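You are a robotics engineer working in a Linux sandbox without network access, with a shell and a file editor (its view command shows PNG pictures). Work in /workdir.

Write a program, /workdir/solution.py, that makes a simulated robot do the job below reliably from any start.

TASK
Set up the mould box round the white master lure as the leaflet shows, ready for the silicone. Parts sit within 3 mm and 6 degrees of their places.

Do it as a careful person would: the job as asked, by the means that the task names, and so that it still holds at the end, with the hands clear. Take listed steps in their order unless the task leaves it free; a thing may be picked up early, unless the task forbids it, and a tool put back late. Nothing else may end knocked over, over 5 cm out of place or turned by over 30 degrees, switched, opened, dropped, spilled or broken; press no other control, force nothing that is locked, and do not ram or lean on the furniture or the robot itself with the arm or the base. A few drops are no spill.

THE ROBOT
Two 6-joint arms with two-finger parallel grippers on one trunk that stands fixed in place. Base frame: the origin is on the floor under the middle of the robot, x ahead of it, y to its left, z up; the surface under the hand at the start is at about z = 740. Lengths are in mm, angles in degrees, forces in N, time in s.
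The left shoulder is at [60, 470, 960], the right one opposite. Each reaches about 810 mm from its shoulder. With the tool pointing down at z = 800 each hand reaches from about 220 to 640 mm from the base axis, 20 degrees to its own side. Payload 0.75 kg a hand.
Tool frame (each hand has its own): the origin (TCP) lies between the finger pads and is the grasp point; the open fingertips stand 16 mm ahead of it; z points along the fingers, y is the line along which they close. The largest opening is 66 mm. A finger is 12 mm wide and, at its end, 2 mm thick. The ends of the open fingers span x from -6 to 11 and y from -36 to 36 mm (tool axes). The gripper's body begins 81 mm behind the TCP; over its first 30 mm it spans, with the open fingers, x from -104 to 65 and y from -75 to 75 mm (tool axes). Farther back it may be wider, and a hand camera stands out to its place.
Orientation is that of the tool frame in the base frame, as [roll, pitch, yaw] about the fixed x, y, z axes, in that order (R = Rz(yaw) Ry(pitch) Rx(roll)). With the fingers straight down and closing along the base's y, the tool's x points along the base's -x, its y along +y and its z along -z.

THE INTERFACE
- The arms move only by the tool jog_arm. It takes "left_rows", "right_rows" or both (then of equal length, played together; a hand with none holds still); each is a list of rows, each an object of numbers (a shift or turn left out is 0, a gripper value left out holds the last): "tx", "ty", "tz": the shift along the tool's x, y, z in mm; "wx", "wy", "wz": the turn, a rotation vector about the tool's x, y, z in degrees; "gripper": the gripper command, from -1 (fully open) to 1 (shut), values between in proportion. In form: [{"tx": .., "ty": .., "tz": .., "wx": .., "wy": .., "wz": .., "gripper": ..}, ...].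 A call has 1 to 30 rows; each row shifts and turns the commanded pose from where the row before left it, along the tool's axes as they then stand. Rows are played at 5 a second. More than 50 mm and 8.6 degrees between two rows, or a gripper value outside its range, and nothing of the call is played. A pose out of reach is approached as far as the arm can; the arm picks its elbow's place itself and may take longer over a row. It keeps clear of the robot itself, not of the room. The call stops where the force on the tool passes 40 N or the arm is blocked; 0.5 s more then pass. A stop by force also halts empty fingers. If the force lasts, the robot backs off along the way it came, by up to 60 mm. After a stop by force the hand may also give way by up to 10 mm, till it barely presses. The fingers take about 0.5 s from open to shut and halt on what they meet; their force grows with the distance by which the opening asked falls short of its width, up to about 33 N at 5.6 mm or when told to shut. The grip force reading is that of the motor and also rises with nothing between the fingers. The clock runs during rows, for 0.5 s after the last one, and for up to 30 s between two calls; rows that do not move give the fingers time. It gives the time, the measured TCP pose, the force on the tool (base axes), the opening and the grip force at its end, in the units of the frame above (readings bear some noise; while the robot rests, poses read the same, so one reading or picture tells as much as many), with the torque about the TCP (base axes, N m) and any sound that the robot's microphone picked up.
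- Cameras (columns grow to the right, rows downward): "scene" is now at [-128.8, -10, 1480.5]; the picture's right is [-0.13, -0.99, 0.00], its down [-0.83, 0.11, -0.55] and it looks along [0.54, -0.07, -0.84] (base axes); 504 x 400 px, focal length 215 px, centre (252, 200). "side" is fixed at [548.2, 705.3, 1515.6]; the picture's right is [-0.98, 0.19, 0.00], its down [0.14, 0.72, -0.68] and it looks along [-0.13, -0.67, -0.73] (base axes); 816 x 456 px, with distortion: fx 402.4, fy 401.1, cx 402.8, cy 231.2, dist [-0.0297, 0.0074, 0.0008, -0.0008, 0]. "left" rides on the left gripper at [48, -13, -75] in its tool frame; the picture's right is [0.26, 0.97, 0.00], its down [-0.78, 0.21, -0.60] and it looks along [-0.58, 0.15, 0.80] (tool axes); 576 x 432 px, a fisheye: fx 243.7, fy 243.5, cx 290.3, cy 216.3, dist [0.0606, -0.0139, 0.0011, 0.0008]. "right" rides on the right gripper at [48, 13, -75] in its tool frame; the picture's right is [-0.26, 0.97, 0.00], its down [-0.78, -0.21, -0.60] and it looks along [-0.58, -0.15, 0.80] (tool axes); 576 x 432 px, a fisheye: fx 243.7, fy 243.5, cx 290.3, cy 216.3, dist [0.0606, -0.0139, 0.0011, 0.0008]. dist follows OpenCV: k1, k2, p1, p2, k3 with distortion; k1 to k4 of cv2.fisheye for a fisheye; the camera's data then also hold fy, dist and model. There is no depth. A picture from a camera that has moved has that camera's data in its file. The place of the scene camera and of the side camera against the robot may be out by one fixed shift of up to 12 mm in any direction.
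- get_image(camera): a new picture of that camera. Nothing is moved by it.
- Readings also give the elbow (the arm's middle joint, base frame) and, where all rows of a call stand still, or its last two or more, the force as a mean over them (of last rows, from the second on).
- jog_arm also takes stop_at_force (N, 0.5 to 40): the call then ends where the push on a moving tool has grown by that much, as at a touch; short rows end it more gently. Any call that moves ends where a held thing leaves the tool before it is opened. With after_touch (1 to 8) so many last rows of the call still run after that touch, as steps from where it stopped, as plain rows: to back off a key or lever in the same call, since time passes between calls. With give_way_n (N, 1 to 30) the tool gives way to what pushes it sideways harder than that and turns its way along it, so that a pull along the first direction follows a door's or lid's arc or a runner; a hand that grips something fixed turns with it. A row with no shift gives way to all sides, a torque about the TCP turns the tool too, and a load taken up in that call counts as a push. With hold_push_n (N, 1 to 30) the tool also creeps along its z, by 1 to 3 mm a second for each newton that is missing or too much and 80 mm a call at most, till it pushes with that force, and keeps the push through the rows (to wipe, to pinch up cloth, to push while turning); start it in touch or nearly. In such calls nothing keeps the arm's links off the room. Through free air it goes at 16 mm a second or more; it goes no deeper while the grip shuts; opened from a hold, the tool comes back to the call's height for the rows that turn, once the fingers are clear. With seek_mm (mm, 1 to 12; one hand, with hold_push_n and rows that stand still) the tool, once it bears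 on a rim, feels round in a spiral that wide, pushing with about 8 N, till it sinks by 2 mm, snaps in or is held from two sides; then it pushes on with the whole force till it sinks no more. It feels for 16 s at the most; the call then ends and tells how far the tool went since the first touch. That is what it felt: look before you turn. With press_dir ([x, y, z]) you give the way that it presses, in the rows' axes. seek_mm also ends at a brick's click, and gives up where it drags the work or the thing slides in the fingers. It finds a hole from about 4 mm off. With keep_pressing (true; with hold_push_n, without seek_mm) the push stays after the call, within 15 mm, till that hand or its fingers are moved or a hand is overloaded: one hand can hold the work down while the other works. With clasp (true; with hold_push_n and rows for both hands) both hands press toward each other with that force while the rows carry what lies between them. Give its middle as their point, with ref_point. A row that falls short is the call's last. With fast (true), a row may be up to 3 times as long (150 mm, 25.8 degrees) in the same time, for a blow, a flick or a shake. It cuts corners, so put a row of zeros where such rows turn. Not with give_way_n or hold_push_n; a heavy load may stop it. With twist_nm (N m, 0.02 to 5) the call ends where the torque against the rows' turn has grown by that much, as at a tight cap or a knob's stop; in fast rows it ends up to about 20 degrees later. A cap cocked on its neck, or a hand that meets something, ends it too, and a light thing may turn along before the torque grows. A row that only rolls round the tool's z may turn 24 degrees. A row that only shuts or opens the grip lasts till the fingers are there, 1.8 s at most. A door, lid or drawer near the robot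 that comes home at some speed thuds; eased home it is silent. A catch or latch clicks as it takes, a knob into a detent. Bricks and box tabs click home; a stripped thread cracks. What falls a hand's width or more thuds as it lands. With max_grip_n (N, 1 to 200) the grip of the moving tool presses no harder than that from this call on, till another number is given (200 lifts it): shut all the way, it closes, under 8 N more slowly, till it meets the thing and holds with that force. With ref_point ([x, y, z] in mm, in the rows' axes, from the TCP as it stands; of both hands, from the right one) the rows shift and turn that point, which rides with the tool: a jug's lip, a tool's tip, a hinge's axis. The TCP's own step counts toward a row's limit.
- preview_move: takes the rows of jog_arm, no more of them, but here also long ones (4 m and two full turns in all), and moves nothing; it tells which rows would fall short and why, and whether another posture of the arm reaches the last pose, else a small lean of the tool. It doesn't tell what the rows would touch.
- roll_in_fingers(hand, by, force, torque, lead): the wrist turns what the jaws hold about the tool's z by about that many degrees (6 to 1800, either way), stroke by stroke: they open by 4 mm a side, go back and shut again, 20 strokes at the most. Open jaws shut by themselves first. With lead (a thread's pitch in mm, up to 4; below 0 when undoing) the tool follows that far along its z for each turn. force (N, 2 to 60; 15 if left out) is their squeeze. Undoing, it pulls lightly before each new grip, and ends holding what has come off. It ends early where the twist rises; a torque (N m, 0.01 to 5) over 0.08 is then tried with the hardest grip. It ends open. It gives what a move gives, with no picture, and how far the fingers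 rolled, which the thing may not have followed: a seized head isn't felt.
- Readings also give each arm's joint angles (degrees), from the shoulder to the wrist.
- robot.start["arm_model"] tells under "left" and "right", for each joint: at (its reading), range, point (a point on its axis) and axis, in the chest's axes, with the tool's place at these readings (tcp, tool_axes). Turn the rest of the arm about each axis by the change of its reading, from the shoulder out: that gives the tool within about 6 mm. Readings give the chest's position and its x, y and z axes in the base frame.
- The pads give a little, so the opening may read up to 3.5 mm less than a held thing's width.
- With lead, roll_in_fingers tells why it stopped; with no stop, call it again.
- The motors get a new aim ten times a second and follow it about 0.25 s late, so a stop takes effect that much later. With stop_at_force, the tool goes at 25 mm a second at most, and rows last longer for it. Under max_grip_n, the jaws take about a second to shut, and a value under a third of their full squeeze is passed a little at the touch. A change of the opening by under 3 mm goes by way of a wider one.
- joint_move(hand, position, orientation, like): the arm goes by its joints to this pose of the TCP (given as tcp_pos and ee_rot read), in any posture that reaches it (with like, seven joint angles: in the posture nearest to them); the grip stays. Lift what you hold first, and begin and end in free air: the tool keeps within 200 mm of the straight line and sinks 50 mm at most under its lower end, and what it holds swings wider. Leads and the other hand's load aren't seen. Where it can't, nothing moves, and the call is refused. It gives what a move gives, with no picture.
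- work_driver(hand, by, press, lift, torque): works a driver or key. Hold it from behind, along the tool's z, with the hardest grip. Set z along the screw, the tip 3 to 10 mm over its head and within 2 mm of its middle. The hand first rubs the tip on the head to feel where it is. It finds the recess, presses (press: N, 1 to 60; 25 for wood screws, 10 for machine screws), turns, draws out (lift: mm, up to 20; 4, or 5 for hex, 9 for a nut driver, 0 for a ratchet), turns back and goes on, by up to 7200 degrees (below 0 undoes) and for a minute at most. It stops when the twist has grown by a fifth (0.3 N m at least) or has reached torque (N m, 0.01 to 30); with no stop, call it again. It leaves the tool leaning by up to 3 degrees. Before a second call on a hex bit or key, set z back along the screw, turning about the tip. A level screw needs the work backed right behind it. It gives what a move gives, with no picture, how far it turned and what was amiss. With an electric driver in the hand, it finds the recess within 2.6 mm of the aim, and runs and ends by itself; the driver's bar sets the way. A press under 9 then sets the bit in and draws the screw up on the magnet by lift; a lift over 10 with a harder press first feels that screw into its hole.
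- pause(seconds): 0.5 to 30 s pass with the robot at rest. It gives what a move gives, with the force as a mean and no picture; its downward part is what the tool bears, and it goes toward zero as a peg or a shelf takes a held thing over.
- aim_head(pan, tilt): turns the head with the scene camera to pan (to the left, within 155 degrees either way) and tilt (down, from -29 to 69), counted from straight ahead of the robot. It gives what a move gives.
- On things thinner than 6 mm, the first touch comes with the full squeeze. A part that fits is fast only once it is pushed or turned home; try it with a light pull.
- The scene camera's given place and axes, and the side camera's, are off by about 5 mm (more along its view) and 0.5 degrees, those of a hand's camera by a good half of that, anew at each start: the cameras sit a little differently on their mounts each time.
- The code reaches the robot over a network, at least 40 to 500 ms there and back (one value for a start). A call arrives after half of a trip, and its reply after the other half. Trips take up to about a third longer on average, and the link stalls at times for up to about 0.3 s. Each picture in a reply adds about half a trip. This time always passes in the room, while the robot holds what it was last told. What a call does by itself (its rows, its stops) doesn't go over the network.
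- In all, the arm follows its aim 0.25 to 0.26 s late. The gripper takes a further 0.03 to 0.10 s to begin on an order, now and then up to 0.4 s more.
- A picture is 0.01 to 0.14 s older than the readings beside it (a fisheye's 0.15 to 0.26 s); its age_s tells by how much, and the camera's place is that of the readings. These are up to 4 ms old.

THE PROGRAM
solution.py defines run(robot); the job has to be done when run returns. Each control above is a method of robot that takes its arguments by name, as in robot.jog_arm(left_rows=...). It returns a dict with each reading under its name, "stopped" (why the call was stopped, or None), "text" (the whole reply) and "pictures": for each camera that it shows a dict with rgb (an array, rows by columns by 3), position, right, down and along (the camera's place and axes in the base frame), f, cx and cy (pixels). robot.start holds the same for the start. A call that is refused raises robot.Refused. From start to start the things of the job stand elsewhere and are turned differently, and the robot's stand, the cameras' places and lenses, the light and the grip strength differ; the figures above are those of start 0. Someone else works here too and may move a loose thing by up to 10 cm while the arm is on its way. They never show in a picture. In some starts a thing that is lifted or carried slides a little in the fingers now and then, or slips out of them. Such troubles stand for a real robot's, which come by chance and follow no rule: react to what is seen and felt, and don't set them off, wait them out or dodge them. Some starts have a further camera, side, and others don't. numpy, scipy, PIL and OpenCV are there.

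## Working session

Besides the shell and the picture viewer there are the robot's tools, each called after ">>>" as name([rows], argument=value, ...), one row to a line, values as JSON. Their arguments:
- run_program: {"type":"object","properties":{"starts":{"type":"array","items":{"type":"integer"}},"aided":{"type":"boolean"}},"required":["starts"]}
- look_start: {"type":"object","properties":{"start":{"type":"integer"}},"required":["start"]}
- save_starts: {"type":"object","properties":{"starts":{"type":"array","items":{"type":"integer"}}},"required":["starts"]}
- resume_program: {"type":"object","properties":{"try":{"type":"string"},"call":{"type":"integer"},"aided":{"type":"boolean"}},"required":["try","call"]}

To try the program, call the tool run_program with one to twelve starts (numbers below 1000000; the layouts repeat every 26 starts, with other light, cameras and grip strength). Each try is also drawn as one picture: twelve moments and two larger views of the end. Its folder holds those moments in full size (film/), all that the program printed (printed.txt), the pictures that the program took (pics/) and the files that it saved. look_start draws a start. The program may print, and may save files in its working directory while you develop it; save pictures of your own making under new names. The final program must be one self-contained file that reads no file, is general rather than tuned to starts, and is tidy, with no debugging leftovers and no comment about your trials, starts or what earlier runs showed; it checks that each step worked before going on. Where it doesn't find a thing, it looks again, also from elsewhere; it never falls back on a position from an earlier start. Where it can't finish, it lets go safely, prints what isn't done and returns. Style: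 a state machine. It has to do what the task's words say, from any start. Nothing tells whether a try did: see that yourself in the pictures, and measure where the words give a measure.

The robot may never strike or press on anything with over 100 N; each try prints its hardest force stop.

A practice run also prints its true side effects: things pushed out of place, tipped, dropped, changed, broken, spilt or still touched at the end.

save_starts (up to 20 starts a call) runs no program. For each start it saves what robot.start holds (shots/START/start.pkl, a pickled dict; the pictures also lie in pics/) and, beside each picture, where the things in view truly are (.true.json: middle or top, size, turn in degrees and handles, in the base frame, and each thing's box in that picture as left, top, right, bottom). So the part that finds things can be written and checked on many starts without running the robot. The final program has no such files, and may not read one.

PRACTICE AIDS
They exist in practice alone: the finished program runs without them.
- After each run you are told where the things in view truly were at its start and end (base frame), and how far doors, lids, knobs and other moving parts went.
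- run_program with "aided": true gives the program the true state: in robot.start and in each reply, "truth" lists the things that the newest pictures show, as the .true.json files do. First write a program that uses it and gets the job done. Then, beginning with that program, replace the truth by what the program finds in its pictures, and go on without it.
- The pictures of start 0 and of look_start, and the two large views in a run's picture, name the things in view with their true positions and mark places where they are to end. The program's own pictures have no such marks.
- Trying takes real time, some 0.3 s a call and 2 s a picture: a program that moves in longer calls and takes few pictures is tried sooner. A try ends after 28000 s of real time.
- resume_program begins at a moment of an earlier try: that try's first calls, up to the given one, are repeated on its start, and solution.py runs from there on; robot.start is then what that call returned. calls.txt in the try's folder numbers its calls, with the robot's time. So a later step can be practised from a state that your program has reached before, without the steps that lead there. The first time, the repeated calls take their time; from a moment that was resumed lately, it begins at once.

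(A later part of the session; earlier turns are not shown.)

View /workdir/tmp/a.png

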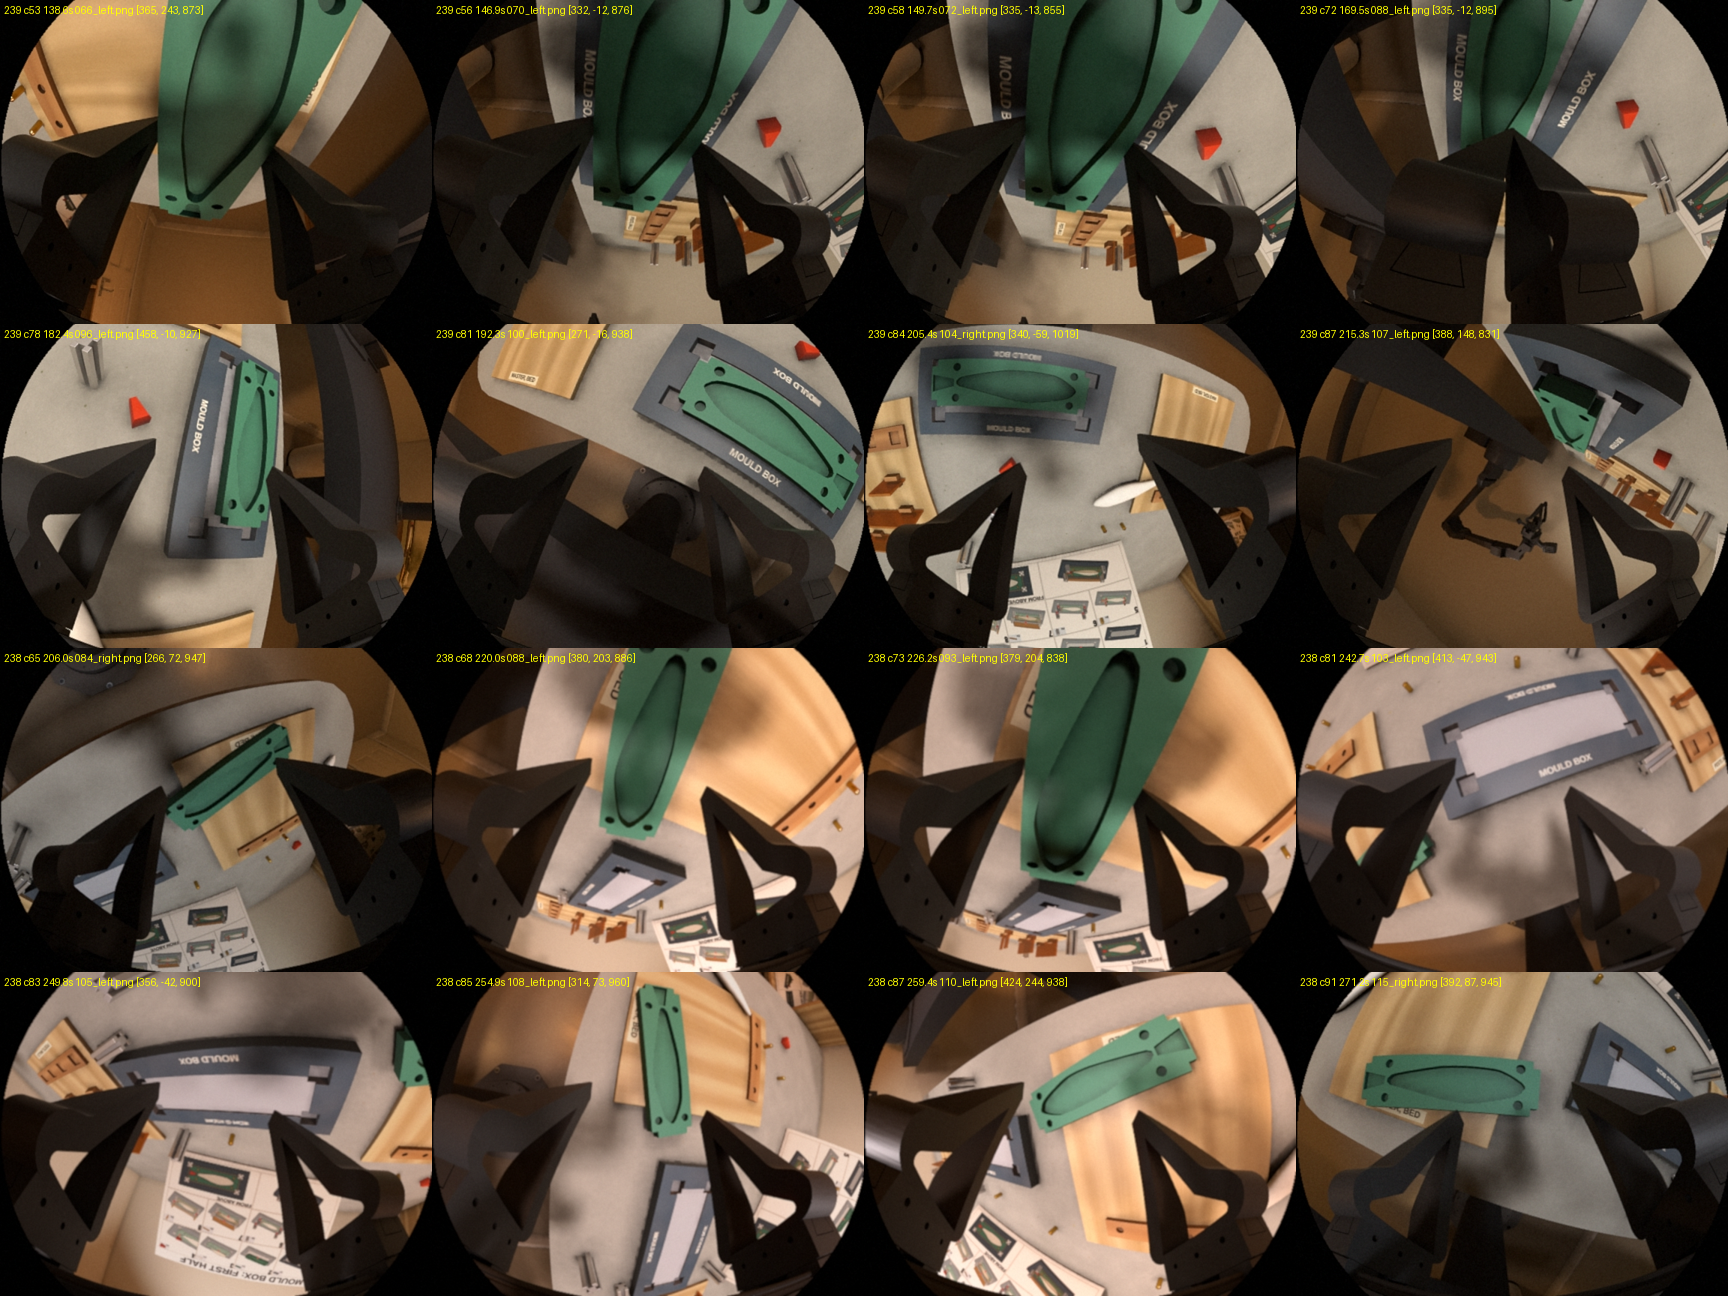

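```bash
cd /workdir && md5sum solution.py tmp/final_v3.py && wc -l solution.py && grep -n "def seat" -A110 solution.py | head -220
```

```text
e15ca73d25629182ad01a0114dd75f9d  solution.py
e15ca73d25629182ad01a0114dd75f9d  tmp/final_v3.py
2538 solution.py
801:    def seats(self, place):
802-        return [self.base_of(place) @ T for T in place.poses]
803-
804-    def assembly(self):
805-        """The plate and the upper edges of what is seated in it, as one shape, and the parts that went into that."""
806-        parts = [part for part in self.parts if part.place and part.place.on == 'plate']
807-        solids, creases = list(PLATE.solids), [PLATE.creases]
808-        for part in parts:
809-            T = inv(self.pose_of('plate')) @ part.pose
810-            edges = apply_to_creases(T, part.kind.shape.creases)
811-            solids += [Solid(apply(T, solid.points)) for solid in part.kind.shape.solids]
812-            creases.append(edges[edges[:, 2] > edges[:, 2].max() - 1])
813-        return Shape(solids, creases), parts
814-
815-    def things(self, but=()):
816-        """Shape and pose of everything, leaving out the named fixtures and the given parts."""
817-        return ([thing for name, thing in self.fixtures.items() if name not in but]
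818-                + [(part.kind.shape, part.pose) for part in self.parts if part not in but])
819-
820-
821-class Obstacles:
822-    """Convex solids in the base frame, for quick distances."""
823-
824-    def __init__(self, things):
825-        solids = [(solid, T, shape.berth) for shape, T in things for solid in shape.solids]
826-        self.planes = [solid.planes @ inv(T) - (0, 0, 0, berth) for solid, T, berth in solids]
827-        corners = [np.vstack([apply(T, solid.points) + side * berth for side in (1, -1)]) for solid, T, berth in solids]
828-        self.low, self.high = np.array([c.min(0) for c in corners]), np.array([c.max(0) for c in corners])
829-
830-    def distance(self, points, within=25.):
831-        """Each point's distance from the nearest solid, up to a limit."""
832-        found = np.full(len(points), within)
833-        for i in np.flatnonzero(((points.min(0) - within < self.high) & (points.max(0) + within > self.low)).all(1)):
834-            outside = np.maximum(self.low[i] - points, points - self.high[i]).max(1)
835-            near = outside < found
836-            if near.any():
837-                d = (points[near] @ self.planes[i][:, :3].T + self.planes[i][:, 3]).max(1)
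838-                found[near] = np.minimum(found[near], np.maximum(d, outside[near]))
839-        return found
840-
841-    def floor(self, points):
842-        """The height of the highest surface at each point's x and y."""
843-        found = np.zeros(len(points))
844-        for planes, low, high in zip(self.planes, self.low, self.high):
845-            inside = np.flatnonzero(((points[:, :2] > low[:2]) & (points[:, :2] < high[:2])).all(1))
846-            if len(inside):
847-                up = planes[:, 2] > -1e-3
848-                rise = np.where(up, np.maximum(planes[:, 2], 1e-3), planes[:, 2])
849-                z = -(points[inside, :2] @ planes[:, :2].T + planes[:, 3]) / rise
850-                top = z[:, up].min(1)
851-                found[inside] = np.maximum(found[inside], top * (top > z[:, ~up].max(1)))
852-        return found
853-
854-    def from_fingers(self, tools, opening):
855-        points = np.vstack([(FINGER_CLOUD + (0, opening / 2, 0)) * (1, side, 1) for side in (1, -1)])
856-        return self.distance(np.vstack([apply(T, points) for T in tools])).min()
857-
858-    def from_body(self, hand, tools):
859-        balls = np.vstack([HAND_BALLS, (50, 13 * HANDS[hand], -88, 18)])
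860-        return (self.distance(np.vstack([apply(T, balls[:, :3]) for T in tools]), 70) - np.tile(balls[:, 3], len(tools))).min()
861-
862-
863-# ---------------------------------------------------------------- one arm
864-
865-ROW_KEYS = ('tx', 'ty', 'tz', 'wx', 'wy', 'wz')
866-SAG, SAG_PER_LOAD = np.array([0, .1, .27, 0, 0, 0]), np.array([0, .18, 0, 0, 0, 0])
867-FRICTION, FRICTION_PER_LOAD = np.array([.17, .3, .33, .18, .14, .15]), np.array([0, .13, 0, 0, 0, 0])
868-BACK_OFF = np.array([.25, .45, .5, .4, .4, .4])
869-HIGHEST_AIMS, LEAST_ELBOW = np.array([180, 69.8, 180, 180, 180, 180]), 15
870-FULLY_OPEN, FULL_FORCE = 66., 200
871-
872-
873-class Setback(Exception):
874-    """A step did not go as it should."""
875-
876-
877-def grip_command(opening):
878-    return float(np.clip(1 - 2 * opening / FULLY_OPEN, -1, 1))
879-
880-
881-def within_reach(q):
882-    return q[1] < HIGHEST_AIMS[1] + .8 and q[2] > LEAST_ELBOW
883-
884-
885-def tool_jacobian(hand, q, point):
886-    """How a point riding on the tool (mm) and the tool's turn (degrees) follow the joints."""
887-    _, axes, points = links(hand, q)
888-    return np.vstack([np.radians(np.cross(axes, point - points)).T, axes.T])
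889-
890-
891-class Arm:
892-    """An arm with its calibration, its hand camera and the allowance for its joints' friction."""
893-
894-    def __init__(self, robot, hand):
895-        self.robot, self.hand = robot, hand
896-        self.errors = np.zeros(15)
897-        self.read(robot.start)
898-        self.aim, self.sense, self.refused = self.joints.copy(), np.zeros(6), []
899-        self.sag, self.friction = SAG.copy(), FRICTION.copy()
900-        self.lens = View(robot.start['pictures'][hand])
901-        tool = forward(hand, self.joints)
902-        self.told_mount = pose(tool[:3, :3].T @ self.lens.pose[:3, :3], CAMERA_AT * (1, HANDS[hand], 1))
903-        self.told_shift = self.lens.eye - (tool @ self.told_mount)[:3, 3]
904-        self.home = inverse(hand, pose(ry(5) @ DOWN, (300, -470 * HANDS[hand], 960)))
905-        self.mount, self.tint = self.told_mount.copy(), np.zeros(3)
906-        self.part, self.width, self.hold, self.gripped, self.sounded = None, 0., None, None, False
907-
908-    def read(self, reply):
909-        """Joint angles that agree best with both the joint and the pose readings."""
910-        hand = self.hand
911-        q = np.delete(np.array(reply[hand + '_joint angles'], float), 2)
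--
2389:    def seat(self):
2390-        """Puts the held part into its place and lets go."""
2391-        part = self.part
2392-        self.seat_pose = inv(self.scene.base_of(self.place)) @ self.leave.pose
2393-        self.slide(self.tool_for(self.observe_seat(), part.kind.rims[0] + 9))
2394-        if part.kind.name == 'wedge' and not any(post.place for post in self.scene.parts_of(KINDS['post'])):
2395-            self.sound(self.observe_seat())
2396-        (self.tuck_in if part.kind.name == 'bed' else self.tap_in)(self.observe_seat())
2397-        part.pose, part.on = self.scene.base_of(self.place) @ self.seat_pose, 'plate'
2398-        if part.kind.name == 'wedge':
2399-            self.wiggle(self.drift @ part.pose)
2400-        self.let_go()
2401-        return State.CHECK
2402-
2403-    def set_down(self):
2404-        """Puts the held part on a free spot, from where it can be gripped anew."""
2405-        arm, spot = self.arm, self.leave.pose
2406-        self.check_hold(arm.look())
2407-        for height in (16, 5, -2):
2408-            self.slide(self.tool_for(spot, height), free=height > 5)
2409-        self.part.pose, self.place = shift(-self.offset(spot)[:2], 0) @ spot, None
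2410-        self.let_go()
2411-        return State.CHECK
2412-
2413-    def check(self):
2414-        """Looks whether the part is where it was meant to be left."""
2415-        part, place, kind, view = self.part, self.place, self.part.kind, self.arm.look()
2416-        if not place:
2417-            match = relocate(self.scene, part, [view], 3)
2418-            if match.score < (.5 if kind.wall else .4):
2419-                self.forget(part)
2420-                raise Setback(f'the {kind.name} did not stay where it was set down')
2421-            part.pose = match.pose
2422-            return State.CHOOSE
2423-        views = [self.on_plate(view)]
2424-        match, seated = self.judge(part, views)
2425-        if not seated or part.place or place.on == 'bed':
2426-            view = self.look_at(apply(part.pose, kind.cloud), np.array([120, 160]) + kind.shape.radius / 2, but=[part])
2427-            views = views * (kind.name == 'wedge') + [self.on_plate(view)]
2428-            match, seated = self.judge(part, views)
2429-        self.astray = gap(part.pose, match.pose)[0]
2430-        if kind.name == 'lure' and match.score > .5 and 1.6 < abs(self.astray) < 15 and self.alignings < MOST_ALIGNINGS:
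2431-            return State.ALIGN
2432-        if not seated and part.place and match.score > .5 and not taking_station(self.scene, self.arms, part).cheapest():
2433-            print(f'Not done: the {kind.name} sits badly, where the fingers cannot get at it.')
2434-        elif not seated:
2435-            self.take_back(part, match)
2436-            raise Setback(f'the {kind.name} does not sit in its place')
2437-        if kind.name == 'peg' and part.tumbled and self.turnings < MOST_TURNINGS:
2438-            return State.EXAMINE
2439-        if kind.name == 'bed' and not part.place:
2440-            part.pose = part.pose @ step(gap(part.pose, match.pose) * FLAT / 2)
2441-        newly, part.place, place.part = not part.place, place, part
2442-        if newly and kind.name == 'peg' and all(other.place for other in self.scene.parts_of(kind)):
2443-            self.doubted += [lure for lure in self.scene.parts_of(KINDS['lure']) if lure.place]
2444-            self.unsure = True
2445-        self.unsure = self.unsure or newly and not self.scene.next_places()
2446-        return State.CHOOSE
2447-
2448-    def align(self):
2449-        """Slides the lure along its cavity, held lightly with the fingertips on the bed."""
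2450-        part, seat = self.part, self.part.pose
2451-        stop = Station(part.kind, [seat], self.arms, Obstacles(self.scene.things([part])), LEAVING).cheapest()
2452-        self.alignings += 1 if stop else MOST_ALIGNINGS
2453-        if stop:
2454-            self.anchor(self.come_up(stop, Z))
2455-            arm, over = stop.arm, apply(inv(seat) @ stop.tool, FINGER_CLOUD)[:, 2].min() + LURE_RISE
2456-            arm.grip(stop.opening)
2457-            for height in (20, 6, -1):
2458-                self.slide(shift(seat[:3, 0] * self.astray + Z * (height - over)) @ self.drift @ stop.tool, free=height > 5)
2459-            arm.grip(0, LIGHT_GRIP)
2460-            for _ in range(3):
2461-                if abs(self.astray) > .8 and arm.slide(shift(seat[:3, 0] * -self.astray) @ arm.tool, free=False):
2462-                    self.astray = gap(seat, self.judge(part, [self.on_plate(arm.look())])[0].pose)[0]
2463-            self.leave = stop
2464-            self.let_go()
2465-        return State.CHECK
2466-
2467-    def examine(self):
2468-        """Looks down on a seated peg that has tumbled before; one that stands on its chamfered end is taken out again."""
2469-        part, evidence = self.part, 0.
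2470-        top = apply(part.pose, np.insert(circle(4), 2, 11, 1))
2471-        for x, y in circle(20, count=8):
2472-            view = self.on_plate(self.look_at(top, (110, 110), but=[part], eye=top.mean(0) + (x, y, 108)))
2473-            match, _ = self.judge(part, [view])
2474-            evidence += chamfer_evidence(match.pose, view)
2475-            if abs(evidence) > .25:
2476-                break
2477-        if evidence > 0:
2478-            part.tumbled = False
2479-            return State.CHECK
2480-        self.turnings += 1
2481-        self.take_back(part, Match(part.pose @ pose(rx(180)), score=1))
2482-        return State.CHOOSE
2483-
2484-    def inspect(self):
2485-        """Looks over the plate and all that has been put in so far."""
2486-        placed, views = [part for part in self.scene.parts if part.place], []
2487-        self.look_over(apply(self.scene.pose_of('plate'), PLATE.creases[::8, :3]), views, 2, (190, 250), ['plate', *placed])
2488-        self.drift = np.eye(4)
2489-        if not any(self.anchor(view) for view in views):
2490-            self.look_over(self.table_points(), views, 4)
2491-            find_plate(self.scene, views)
2492-            raise Setback('the plate is not where it was')
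2493-        views = [self.on_plate(view) for view in views]
2494-        uncovered = [part for part in placed if part.kind.name != 'bed' or len(placed) == 1]
2495-        self.unsure, self.doubted = False, [part for part in uncovered if not self.judge(part, views)[1]]
2496-        return State.CHOOSE
```

```bash
cd /workdir && ls; ls parts; ls tries 2>/dev/null | tail -20; cat build.sh; cat tmp/around.py
```

```text
__pycache__
build.sh
exp
parts
pics
runs
shots
solution.py
src
start0
tmp
10_math.py
20_shapes.py
25_parts.py
30_vision.py
40_scene.py
50_arm.py
55_calibration.py
57_finder.py
60_planner.py
70_job.py
90_dev.py
#!/bin/bash
cd /workdir; if [ "$1" = final ]; then cat parts/[0-8]*.py > solution.py; else cat parts/[0-9]*.py > solution.py; echo "DEV.update($1)" >> solution.py; fi; python3 -m py_compile solution.py && wc -l solution.py
"""around.py RUN call before after [...]: pictures round a call -> tmp/a.png"""
import sys,glob,json
from PIL import Image, ImageDraw
a=sys.argv[1:]; items=[]
for run,call,b,f in zip(a[::4],a[1::4],a[2::4],a[3::4]):
    gi=[int(l.split()[0]) for l in open(f'runs/{run}/calls.txt') if 'get_image' in l]; t={int(l.split()[0]):l.split()[1] for l in open(f'runs/{run}/calls.txt') if l[0].isdigit()}
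    fs=sorted(glob.glob(f'runs/{run}/pics/*.png'),key=lambda f:int(f.split('/')[-1].split('_')[0])); fs=fs[-len(gi):]
    k=sum(g<int(call) for g in gi)
    items+=[(fs[i],'%s c%d %ss'%(run[-3:],gi[i],t[gi[i]])) for i in range(max(k-int(b),0),min(k+int(f),len(gi)))]
W,H,cols=432,324,4
im=Image.new('RGB',(W*cols,H*((len(items)+cols-1)//cols)))
for i,(f,lab) in enumerate(items):
    p=Image.open(f).resize((W,H)); j=json.load(open(f[:-4]+'.json'))
    ImageDraw.Draw(p).text((4,4),lab+' '+f.split('/')[-1]+' '+str([round(x) for x in j.get('position',j.get('pos'))]),fill=(255,255,0)); im.paste(p,((i%cols)*W,(i//cols)*H))
im.save('tmp/a.png')
```

```bash
cd /workdir && ls runs | tail -10; ls runs/029_start236; ls runs/029_start236/film; cat runs/029_start236/printed.txt; cat runs/029_start237/printed.txt; python3 tmp/around.py 029_start236 367 6 6 029_start237 348 4 4
```

```text
028_start135
028_start226
029_start232
029_start233
029_start234
029_start235
029_start236
029_start237
029_start238
029_start239
calls.txt
film
film.png
pics
printed.txt
solution.py
00_0s.png
01_46s.png
02_125s.png
03_203s.png
04_282s.png
05_391s.png
06_548s.png
07_751s.png
08_998s.png
09_1230s.png
10_1437s.png
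11_1613s.png
SEAT: the peg would not go into its place
CHECK: the bed does not sit in its place
INSPECT: the plate is not where it was
GRASP: the lure was not gripped
GRASP: the peg was not gripped
```

View /workdir/tmp/a.png

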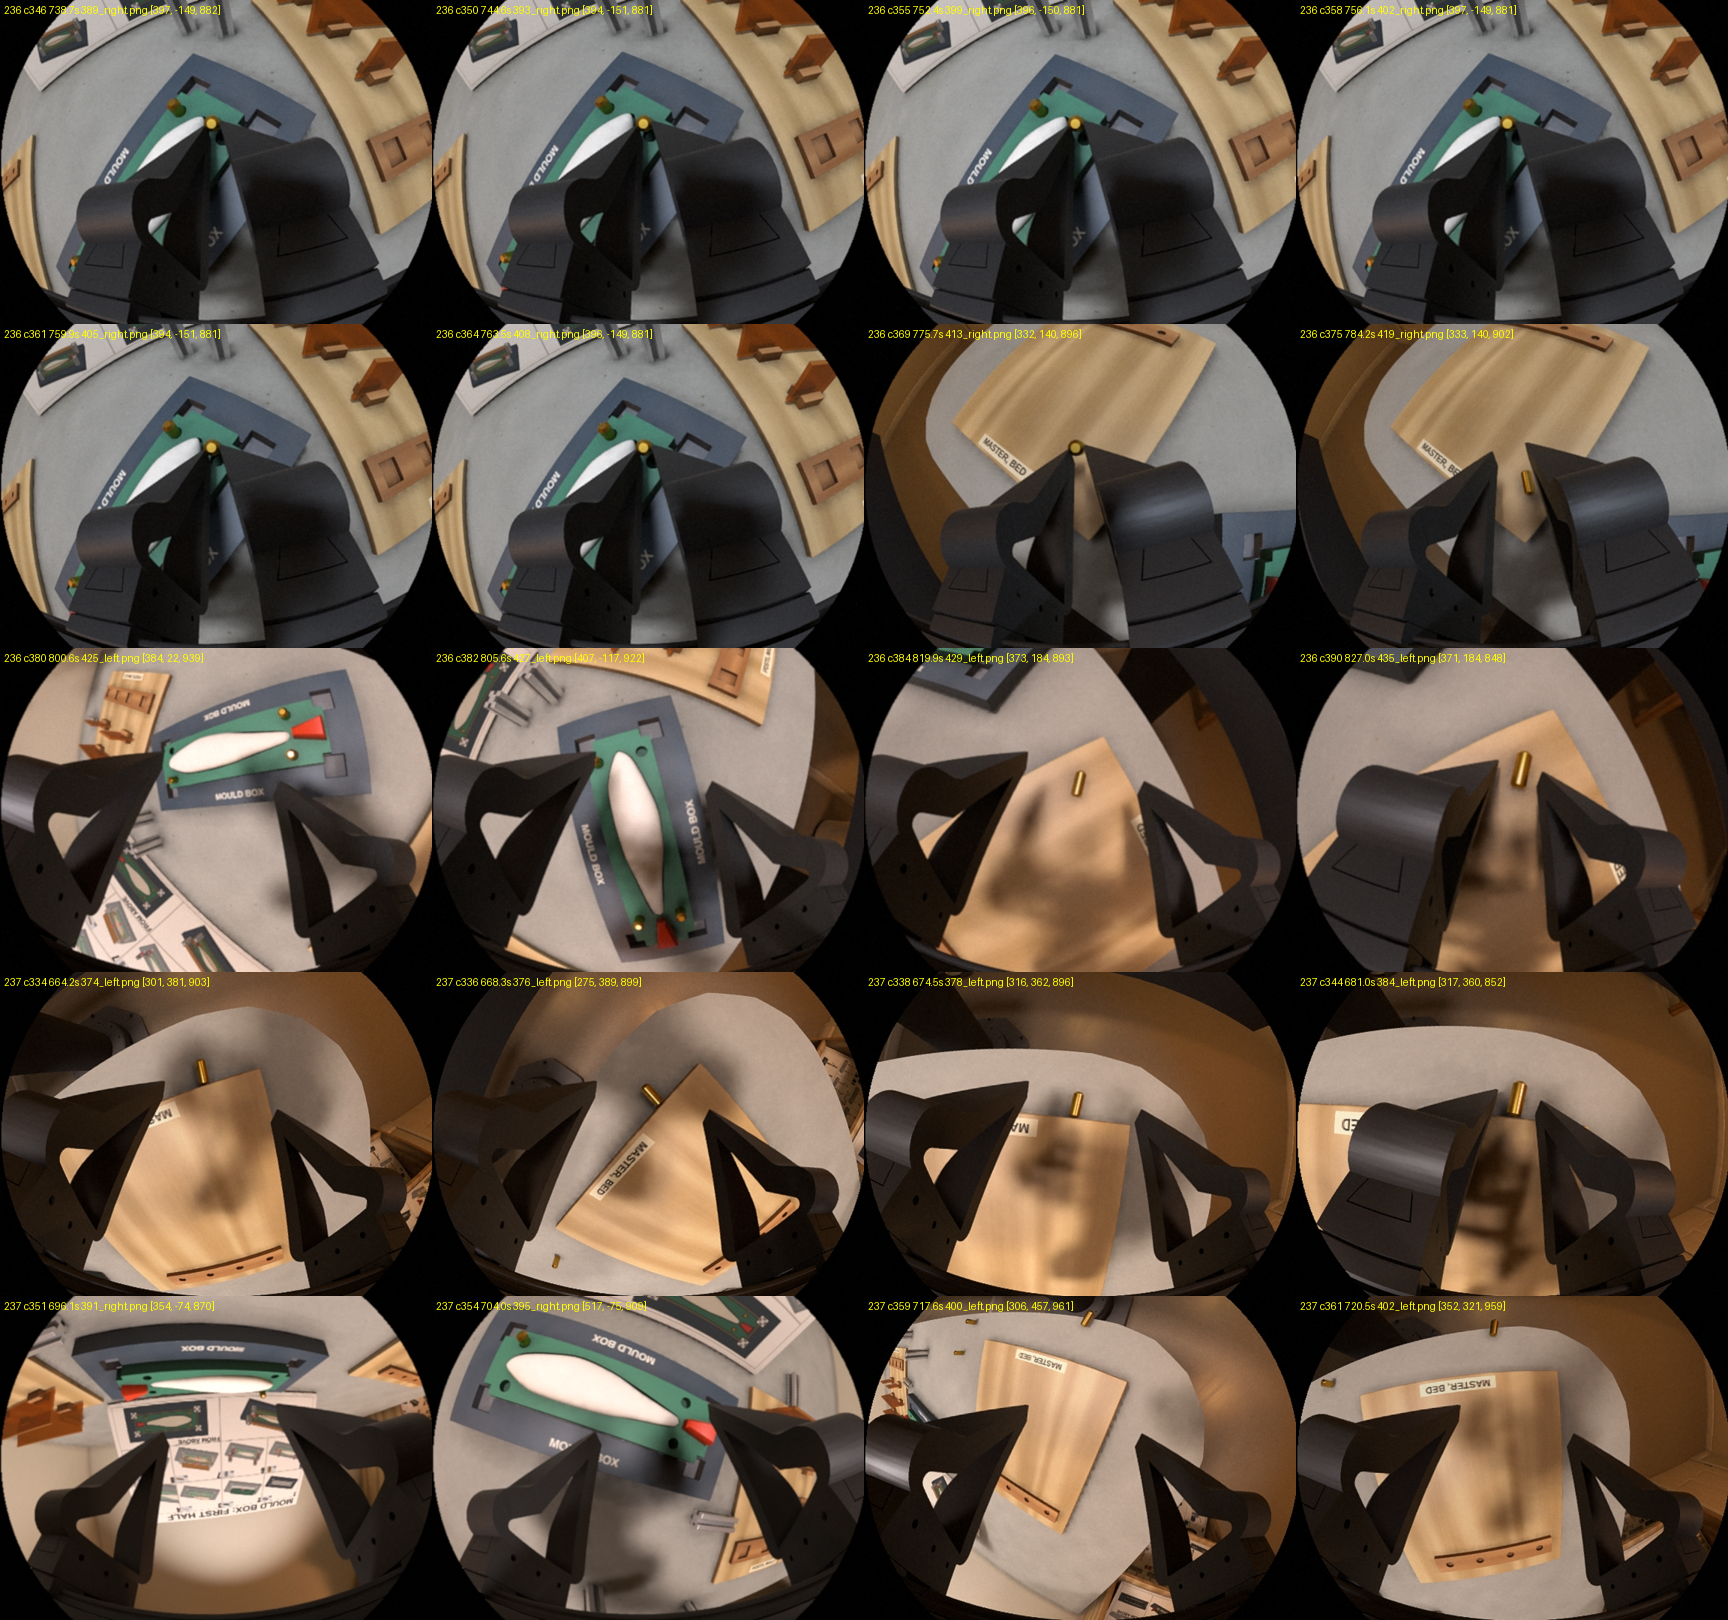

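>>> run_program(starts=[240,241,242,243,244,245,246,247])

```text
start 240: the program ran to its end; ended at 1157 s after 604 calls; force stops 0; side effects: none; picture: runs/030_start240/film.png
truly, at the start (base frame, mm): mould plate middle [505.0, -82.0, 751.0], turned -101.0 degrees; parting bed middle [340.0, 263.0, 757.0], turned 76.0 degrees; master lure middle [465.0, 251.0, 758.0], turned -94.0 degrees; sprue wedge middle [372.0, -37.0, 750.0], turned -97.0 degrees; brass key peg middle [375.0, 49.0, 750.0], turned 45.0 degrees; brass key peg middle [625.0, 29.0, 750.0], turned -83.0 degrees; brass key peg middle [425.0, 280.0, 759.0], turned -102.0 degrees; brass key peg middle [327.0, -27.0, 750.0], turned 34.0 degrees; grooved corner post middle [375.0, -217.0, 771.0], turned 158.0 degrees; grooved corner post middle [294.0, -260.0, 771.0], turned 1.0 degrees; grooved corner post middle [432.0, -578.0, 771.0], turned 131.0 degrees; grooved corner post middle [385.0, -568.0, 771.0], turned 66.0 degrees; long mould wall middle [568.0, -413.0, 777.0], turned -90.0 degrees; long mould wall middle [503.0, -413.0, 777.0], turned -90.0 degrees; short mould wall middle [438.0, -358.0, 777.0], turned -90.0 degrees; short mould wall middle [438.0, -468.0, 777.0], turned -90.0 degrees
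truly, at the end (base frame, mm): mould plate middle [505.0, -82.0, 751.0], turned -101.0 degrees; parting bed middle [505.0, -82.0, 768.0], turned 79.0 degrees; master lure middle [501.0, -91.0, 777.0], turned 78.0 degrees; sprue wedge middle [521.0, 0.0, 780.0], turned 79.0 degrees; brass key peg middle [472.0, -155.0, 778.0], turned 26.0 degrees; brass key peg middle [537.0, -21.0, 778.0], turned -106.0 degrees; brass key peg middle [499.0, -13.0, 778.0], turned 98.0 degrees; brass key peg middle [510.0, -163.0, 778.0], turned -53.0 degrees; grooved corner post middle [557.0, 14.0, 782.0], turned 79.0 degrees; grooved corner post middle [493.0, 26.0, 782.0], turned -101.0 degrees; grooved corner post middle [517.0, -189.0, 782.0], turned 169.0 degrees; grooved corner post middle [453.0, -177.0, 782.0], turned 168.0 degrees; long mould wall middle [537.0, -87.0, 788.0], turned -101.0 degrees; long mould wall middle [474.0, -75.0, 788.0], turned -101.0 degrees; short mould wall middle [485.0, -184.0, 788.0], turned 169.0 degrees; short mould wall middle [525.0, 20.0, 788.0], turned 169.0 degrees
The lure is not where it was.

start 241: the program ran to its end; ended at 1098 s after 595 calls; force stops 0; side effects: none; picture: runs/030_start241/film.png
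truly, at the start (base frame, mm): mould plate middle [490.0, -22.0, 751.0], turned -92.0 degrees; parting bed middle [411.0, 244.0, 757.0], turned 76.0 degrees; master lure middle [297.0, 82.0, 750.0], turned -87.0 degrees; sprue wedge middle [314.0, -29.0, 750.0], turned -96.0 degrees; brass key peg middle [300.0, 204.0, 759.0], turned -123.0 degrees; brass key peg middle [576.0, 245.0, 759.0], turned 77.0 degrees; brass key peg middle [416.0, 375.0, 759.0], turned 149.0 degrees; brass key peg middle [483.0, 326.0, 759.0], turned -55.0 degrees; grooved corner post middle [316.0, -217.0, 771.0], turned 64.0 degrees; grooved corner post middle [282.0, -328.0, 771.0], turned -136.0 degrees; grooved corner post middle [578.0, -196.0, 771.0], turned -13.0 degrees; grooved corner post middle [314.0, -281.0, 780.0], turned -71.0 degrees; long mould wall middle [571.0, -373.0, 777.0], turned -91.0 degrees; long mould wall middle [506.0, -371.0, 777.0], turned -91.0 degrees; short mould wall middle [442.0, -315.0, 777.0], turned -91.0 degrees; short mould wall middle [440.0, -425.0, 777.0], turned -91.0 degrees
truly, at the end (base frame, mm): mould plate middle [490.0, -22.0, 751.0], turned -92.0 degrees; parting bed middle [490.0, -23.0, 768.0], turned -92.0 degrees; master lure middle [493.0, -12.0, 777.0], turned -93.0 degrees; sprue wedge middle [487.0, -105.0, 780.0], turned -92.0 degrees; brass key peg middle [507.0, -90.0, 778.0], turned 76.0 degrees; brass key peg middle [512.0, 55.0, 778.0], turned 105.0 degrees; brass key peg middle [469.0, -88.0, 778.0], turned -100.0 degrees; brass key peg middle [473.0, 58.0, 778.0], turned -93.0 degrees; grooved corner post middle [453.0, -124.0, 782.0], turned -3.0 degrees; grooved corner post middle [526.0, 80.0, 782.0],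 turned -92.0 degrees; grooved corner post middle [518.0, -127.0, 782.0], turned -2.0 degrees; grooved corner post middle [462.0, 82.0, 782.0], turned -92.0 degrees; long mould wall middle [522.0, -23.0, 788.0], turned -92.0 degrees; long mould wall middle [457.0, -20.0, 788.0], turned -93.0 degrees; short mould wall middle [486.0, -125.0, 788.0], turned 177.0 degrees; short mould wall middle [495.0, 80.0, 788.0], turned 178.0 degrees

start 242: the program ran to its end; ended at 1291 s after 729 calls; force stops 0; side effects: none; picture: runs/030_start242/film.png
truly, at the start (base frame, mm): mould plate middle [472.0, -35.0, 751.0], turned -93.0 degrees; parting bed middle [331.0, -25.0, 748.0], turned 75.0 degrees; master lure middle [430.0, 307.0, 758.0], turned -88.0 degrees; sprue wedge middle [374.0, 174.0, 759.0], turned -77.0 degrees; brass key peg middle [380.0, 120.0, 750.0], turned -20.0 degrees; brass key peg middle [355.0, 383.0, 759.0], turned 45.0 degrees; brass key peg middle [487.0, 225.0, 759.0], turned -155.0 degrees; brass key peg middle [457.0, 128.0, 750.0], turned 101.0 degrees; grooved corner post middle [599.0, -56.0, 771.0], turned 148.0 degrees; grooved corner post middle [575.0, -226.0, 771.0], turned 154.0 degrees; grooved corner post middle [408.0, -464.0, 780.0], turned 95.0 degrees; grooved corner post middle [481.0, -522.0, 750.0], turned 4.0 degrees; long mould wall middle [568.0, -363.0, 777.0], turned -90.0 degrees; long mould wall middle [503.0, -363.0, 777.0], turned -90.0 degrees; short mould wall middle [438.0, -308.0, 777.0], turned -90.0 degrees; short mould wall middle [438.0, -418.0, 777.0], turned -90.0 degrees
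truly, at the end (base frame, mm): mould plate middle [472.0, -35.0, 751.0], turned -93.0 degrees; parting bed middle [472.0, -35.0, 768.0], turned 87.0 degrees; master lure middle [471.0, -44.0, 777.0], turned 87.0 degrees; sprue wedge middle [478.0, 49.0, 780.0], turned 87.0 degrees; brass key peg middle [487.0, -115.0, 778.0], turned 69.0 degrees; brass key peg middle [449.0, -112.0, 778.0], turned 164.0 degrees; brass key peg middle [495.0, 30.0, 778.0], turned -175.0 degrees; brass key peg middle [457.0, 32.0, 778.0], turned 88.0 degrees; grooved corner post middle [446.0, 70.0, 782.0], turned 176.0 degrees; grooved corner post middle [434.0, -136.0, 782.0], turned 176.0 degrees; grooved corner post middle [498.0, -140.0, 782.0], turned 86.0 degrees; grooved corner post middle [511.0, 67.0, 782.0], turned 87.0 degrees; long mould wall middle [505.0, -38.0, 788.0], turned -94.0 degrees; long mould wall middle [440.0, -33.0, 788.0], turned -94.0 degrees; short mould wall middle [467.0, -138.0, 788.0], turned 176.0 degrees; short mould wall middle [479.0, 68.0, 788.0], turned 177.0 degrees
The bed is not where it was.

start 243: the program ran to its end; ended at 1460 s after 662 calls; force stops 0; side effects: none; picture: runs/030_start243/film.png
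truly, at the start (base frame, mm): mould plate middle [457.0, -42.0, 751.0], turned -30.0 degrees; parting bed middle [360.0, 293.0, 757.0], turned -104.0 degrees; master lure middle [462.0, 288.0, 758.0], turned -91.0 degrees; sprue wedge middle [698.0, 440.0, 750.0], turned -160.0 degrees; brass key peg middle [612.0, 359.0, 750.0], turned -153.0 degrees; brass key peg middle [645.0, 360.0, 750.0], turned -172.0 degrees; brass key peg middle [629.0, 237.0, 750.0], turned -154.0 degrees; brass key peg middle [576.0, 216.0, 759.0], turned 157.0 degrees; grooved corner post middle [267.0, -79.0, 771.0], turned 154.0 degrees; grooved corner post middle [672.0, -307.0, 750.0], turned 147.0 degrees; grooved corner post middle [291.0, -199.0, 771.0], turned 105.0 degrees; grooved corner post middle [310.0, -520.0, 771.0], turned 51.0 degrees; long mould wall middle [596.0, -340.0, 777.0], turned -94.0 degrees; long mould wall middle [531.0, -335.0, 777.0], turned -94.0 degrees; short mould wall middle [470.0, -276.0, 777.0], turned -94.0 degrees; short mould wall middle [463.0, -386.0, 777.0], turned -94.0 degrees
truly, at the end (base frame, mm): mould plate middle [457.0, -42.0, 751.0], turned -29.0 degrees; parting bed middle [458.0, -42.0, 768.0], turned 151.0 degrees; master lure middle [465.0, -50.0, 777.0], turned 150.0 degrees; sprue wedge middle [385.0, -1.0, 780.0], turned 151.0 degrees; brass key peg middle [410.0, 7.0, 778.0], turned 77.0 degrees; brass key peg middle [391.0, -26.0, 778.0], turned 136.0 degrees; brass key peg middle [536.0, -65.0, 778.0], turned -130.0 degrees; brass key peg middle [518.0, -97.0, 778.0], turned 133.0 degrees; grooved corner post middle [383.0, 37.0, 782.0], turned 151.0 degrees; grooved corner post middle [563.0, -65.0, 782.0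], turned 61.0 degrees; grooved corner post middle [531.0, -122.0, 782.0], turned 60.0 degrees; grooved corner post middle [351.0, -20.0, 782.0], turned 151.0 degrees; long mould wall middle [472.0, -14.0, 788.0], turned -30.0 degrees; long mould wall middle [442.0, -71.0, 788.0], turned 151.0 degrees; short mould wall middle [548.0, -92.0, 788.0], turned -119.0 degrees; short mould wall middle [368.0, 9.0, 788.0], turned -120.0 degrees

start 244: the program ran to its end; ended at 1186 s after 687 calls; force stops 0; side effects: none; picture: runs/030_start244/film.png
truly, at the start (base frame, mm): mould plate middle [481.0, -106.0, 751.0], turned -3.0 degrees; parting bed middle [340.0, 107.0, 754.0], turned -43.0 degrees; master lure middle [700.0, 290.0, 749.0], turned 27.0 degrees; sprue wedge middle [486.0, 336.0, 759.0], turned 96.0 degrees; brass key peg middle [493.0, 20.0, 750.0], turned -142.0 degrees; brass key peg middle [591.0, 338.0, 759.0], turned -132.0 degrees; brass key peg middle [580.0, 138.0, 750.0], turned 100.0 degrees; brass key peg middle [466.0, 141.0, 750.0], turned 27.0 degrees; grooved corner post middle [401.0, -478.0, 780.0], turned 47.0 degrees; grooved corner post middle [264.0, -452.0, 750.0], turned 141.0 degrees; grooved corner post middle [313.0, -216.0, 771.0], turned -134.0 degrees; grooved corner post middle [467.0, -405.0, 780.0], turned 97.0 degrees; long mould wall middle [568.0, -363.0, 777.0], turned -90.0 degrees; long mould wall middle [503.0, -363.0, 777.0], turned -90.0 degrees; short mould wall middle [438.0, -308.0, 777.0], turned -90.0 degrees; short mould wall middle [438.0, -418.0, 777.0], turned -90.0 degrees
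truly, at the end (base frame, mm): mould plate middle [481.0, -105.0, 751.0], turned -3.0 degrees; parting bed middle [481.0, -105.0, 768.0], turned -3.0 degrees; master lure middle [473.0, -103.0, 777.0], turned -3.0 degrees; sprue wedge middle [565.0, -109.0, 780.0], turned -3.0 degrees; brass key peg middle [402.0, -121.0, 778.0], turned 118.0 degrees; brass key peg middle [404.0, -83.0, 778.0], turned 131.0 degrees; brass key peg middle [547.0, -127.0, 778.0], turned 158.0 degrees; grooved corner post middle [377.0, -133.0, 782.0], turned 177.0 degrees; grooved corner post middle [586.0, -78.0, 782.0], turned -93.0 degrees; grooved corner post middle [583.0, -142.0, 782.0], turned -93.0 degrees; grooved corner post middle [380.0, -69.0, 782.0], turned 178.0 degrees; long mould wall middle [482.0, -73.0, 788.0], turned 178.0 degrees; long mould wall middle [479.0, -138.0, 788.0], turned 178.0 degrees; short mould wall middle [585.0, -110.0, 788.0], turned -93.0 degrees; short mould wall middle [379.0, -101.0, 788.0], turned -93.0 degrees; wall board middle [451.0, -363.0, 751.0], turned -90.0 degrees
SEAT: the peg has slid in the fingers

start 245: the program ran to its end; ended at 1506 s after 790 calls; force stops 0; side effects: none; picture: runs/030_start245/film.png
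truly, at the start (base frame, mm): mould plate middle [514.0, -61.0, 751.0], turned -95.0 degrees; parting bed middle [665.0, 291.0, 753.0], turned 55.0 degrees; master lure middle [468.0, 307.0, 758.0], turned -91.0 degrees; sprue wedge middle [357.0, 102.0, 750.0], turned 138.0 degrees; brass key peg middle [558.0, 404.0, 744.0], turned -1.0 degrees; brass key peg middle [377.0, 43.0, 750.0], turned 135.0 degrees; brass key peg middle [307.0, 99.0, 750.0], turned 31.0 degrees; brass key peg middle [583.0, 155.0, 759.0], turned -88.0 degrees; grooved corner post middle [359.0, -124.0, 771.0], turned 10.0 degrees; grooved corner post middle [353.0, -171.0, 771.0], turned 153.0 degrees; grooved corner post middle [654.0, -444.0, 750.0], turned -11.0 degrees; grooved corner post middle [546.0, -456.0, 780.0], turned -170.0 degrees; long mould wall middle [568.0, -392.0, 777.0], turned -82.0 degrees; long mould wall middle [503.0, -401.0, 777.0], turned -82.0 degrees; short mould wall middle [431.0, -356.0, 777.0], turned -82.0 degrees; short mould wall middle [447.0, -465.0, 777.0], turned -82.0 degrees
truly, at the end (base frame, mm): mould plate middle [520.0, -58.0, 751.0], turned -95.0 degrees; parting bed middle [520.0, -58.0, 768.0], turned 86.0 degrees; master lure middle [516.0, -67.0, 777.0], turned 86.0 degrees; sprue wedge middle [527.0, 26.0, 780.0], turned 86.0 degrees; brass key peg middle [506.0, 9.0, 778.0], turned -154.0 degrees; brass key peg middle [533.0, -138.0, 778.0], turned 67.0 degrees; brass key peg middle [494.0, -135.0, 778.0], turned -1.0 degrees; brass key peg middle [544.0, 7.0, 778.0], turned -38.0 degrees; grooved corner post middle [496.0, 48.0, 782.0], turned -5.0 degrees; grooved corner post middle [543.0, -163.0, 782.0], turned 176.0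 degrees; grooved corner post middle [560.0, 43.0, 782.0], turned 175.0 degrees; grooved corner post middle [479.0, -158.0, 782.0], turned 175.0 degrees; long mould wall middle [552.0, -61.0, 788.0], turned 85.0 degrees; long mould wall middle [487.0, -54.0, 788.0], turned 85.0 degrees; short mould wall middle [529.0, 45.0, 788.0], turned 175.0 degrees; short mould wall middle [511.0, -160.0, 788.0], turned -5.0 degrees
CHECK: the bed does not sit in its place

start 246: the program ran to its end; ended at 1546 s after 718 calls; force stops 0; side effects: none; picture: runs/030_start246/film.png
truly, at the start (base frame, mm): mould plate middle [474.0, 8.0, 751.0], turned -27.0 degrees; parting bed middle [400.0, 370.0, 757.0], turned -173.0 degrees; master lure middle [738.0, 354.0, 749.0], turned -59.0 degrees; sprue wedge middle [374.0, 158.0, 759.0], turned 139.0 degrees; brass key peg middle [314.0, 163.0, 759.0], turned 125.0 degrees; brass key peg middle [576.0, 386.0, 759.0], turned -112.0 degrees; brass key peg middle [318.0, 289.0, 759.0], turned 14.0 degrees; brass key peg middle [562.0, 154.0, 759.0], turned 21.0 degrees; grooved corner post middle [269.0, -104.0, 771.0], turned 118.0 degrees; grooved corner post middle [384.0, -450.0, 780.0], turned 153.0 degrees; grooved corner post middle [342.0, -147.0, 771.0], turned -123.0 degrees; grooved corner post middle [621.0, -253.0, 771.0], turned 40.0 degrees; long mould wall middle [568.0, -384.0, 777.0], turned -99.0 degrees; long mould wall middle [504.0, -374.0, 777.0], turned -99.0 degrees; short mould wall middle [448.0, -309.0, 777.0], turned -99.0 degrees; short mould wall middle [431.0, -418.0, 777.0], turned -99.0 degrees
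truly, at the end (base frame, mm): mould plate middle [474.0, 8.0, 751.0], turned -27.0 degrees; parting bed middle [474.0, 8.0, 768.0], turned -27.0 degrees; master lure middle [466.0, 13.0, 777.0], turned -27.0 degrees; sprue wedge middle [549.0, -31.0, 780.0], turned -28.0 degrees; brass key peg middle [525.0, -39.0, 778.0], turned 137.0 degrees; brass key peg middle [414.0, 61.0, 778.0], turned -176.0 degrees; brass key peg middle [396.0, 28.0, 778.0], turned -147.0 degrees; brass key peg middle [542.0, -6.0, 778.0], turned 73.0 degrees; grooved corner post middle [398.0, 83.0, 782.0], turned 154.0 degrees; grooved corner post middle [581.0, -11.0, 782.0], turned 63.0 degrees; grooved corner post middle [368.0, 26.0, 782.0], turned -118.0 degrees; grooved corner post middle [551.0, -68.0, 782.0], turned 63.0 degrees; long mould wall middle [460.0, -21.0, 788.0], turned 153.0 degrees; long mould wall middle [490.0, 36.0, 788.0], turned -27.0 degrees; short mould wall middle [567.0, -39.0, 788.0], turned -118.0 degrees; short mould wall middle [383.0, 54.0, 788.0], turned -118.0 degrees
GRASP: the hand was stopped

start 247: the program ran to its end; ended at 1034 s after 591 calls; force stops 0; side effects: none; picture: runs/030_start247/film.png
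truly, at the start (base frame, mm): mould plate middle [470.0, -71.0, 751.0], turned -81.0 degrees; parting bed middle [315.0, -90.0, 748.0], turned 101.0 degrees; master lure middle [729.0, 350.0, 749.0], turned 50.0 degrees; sprue wedge middle [500.0, 163.0, 759.0], turned -88.0 degrees; brass key peg middle [450.0, 285.0, 759.0], turned 167.0 degrees; brass key peg middle [626.0, -35.0, 750.0], turned 30.0 degrees; brass key peg middle [346.0, 157.0, 759.0], turned -115.0 degrees; brass key peg middle [607.0, -124.0, 750.0], turned 101.0 degrees; grooved corner post middle [269.0, -419.0, 771.0], turned -74.0 degrees; grooved corner post middle [628.0, -184.0, 750.0], turned -40.0 degrees; grooved corner post middle [440.0, -515.0, 771.0], turned -117.0 degrees; grooved corner post middle [340.0, -456.0, 780.0], turned -134.0 degrees; long mould wall middle [577.0, -352.0, 777.0], turned -89.0 degrees; long mould wall middle [512.0, -354.0, 777.0], turned -89.0 degrees; short mould wall middle [446.0, -300.0, 777.0], turned -89.0 degrees; short mould wall middle [448.0, -410.0, 777.0], turned -89.0 degrees
truly, at the end (base frame, mm): mould plate middle [470.0, -71.0, 751.0], turned -81.0 degrees; parting bed middle [470.0, -71.0, 768.0], turned 99.0 degrees; master lure middle [471.0, -80.0, 777.0], turned 100.0 degrees; sprue wedge middle [457.0, 11.0, 780.0], turned 99.0 degrees; brass key peg middle [478.0, -3.0, 778.0], turned -154.0 degrees; brass key peg middle [463.0, -153.0, 778.0], turned 6.0 degrees; brass key peg middle [441.0, -10.0, 778.0], turned -62.0 degrees; brass key peg middle [501.0, -146.0, 778.0], turned 66.0 degrees; grooved corner post middle [422.0, 25.0, 782.0], turned 99.0 degrees; grooved corner post middle [485.0, 36.0, 782.0], turned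 101.0 degrees; grooved corner post middle [519.0, -168.0, 782.0], turned -81.0 degrees; grooved corner post middle [454.0, -178.0, 782.0], turned -81.0 degrees; long mould wall middle [502.0, -65.0, 788.0], turned -81.0 degrees; long mould wall middle [438.0, -76.0, 788.0], turned -81.0 degrees; short mould wall middle [454.0, 31.0, 788.0], turned -171.0 degrees; short mould wall middle [488.0, -173.0, 788.0], turned -171.0 degrees
```

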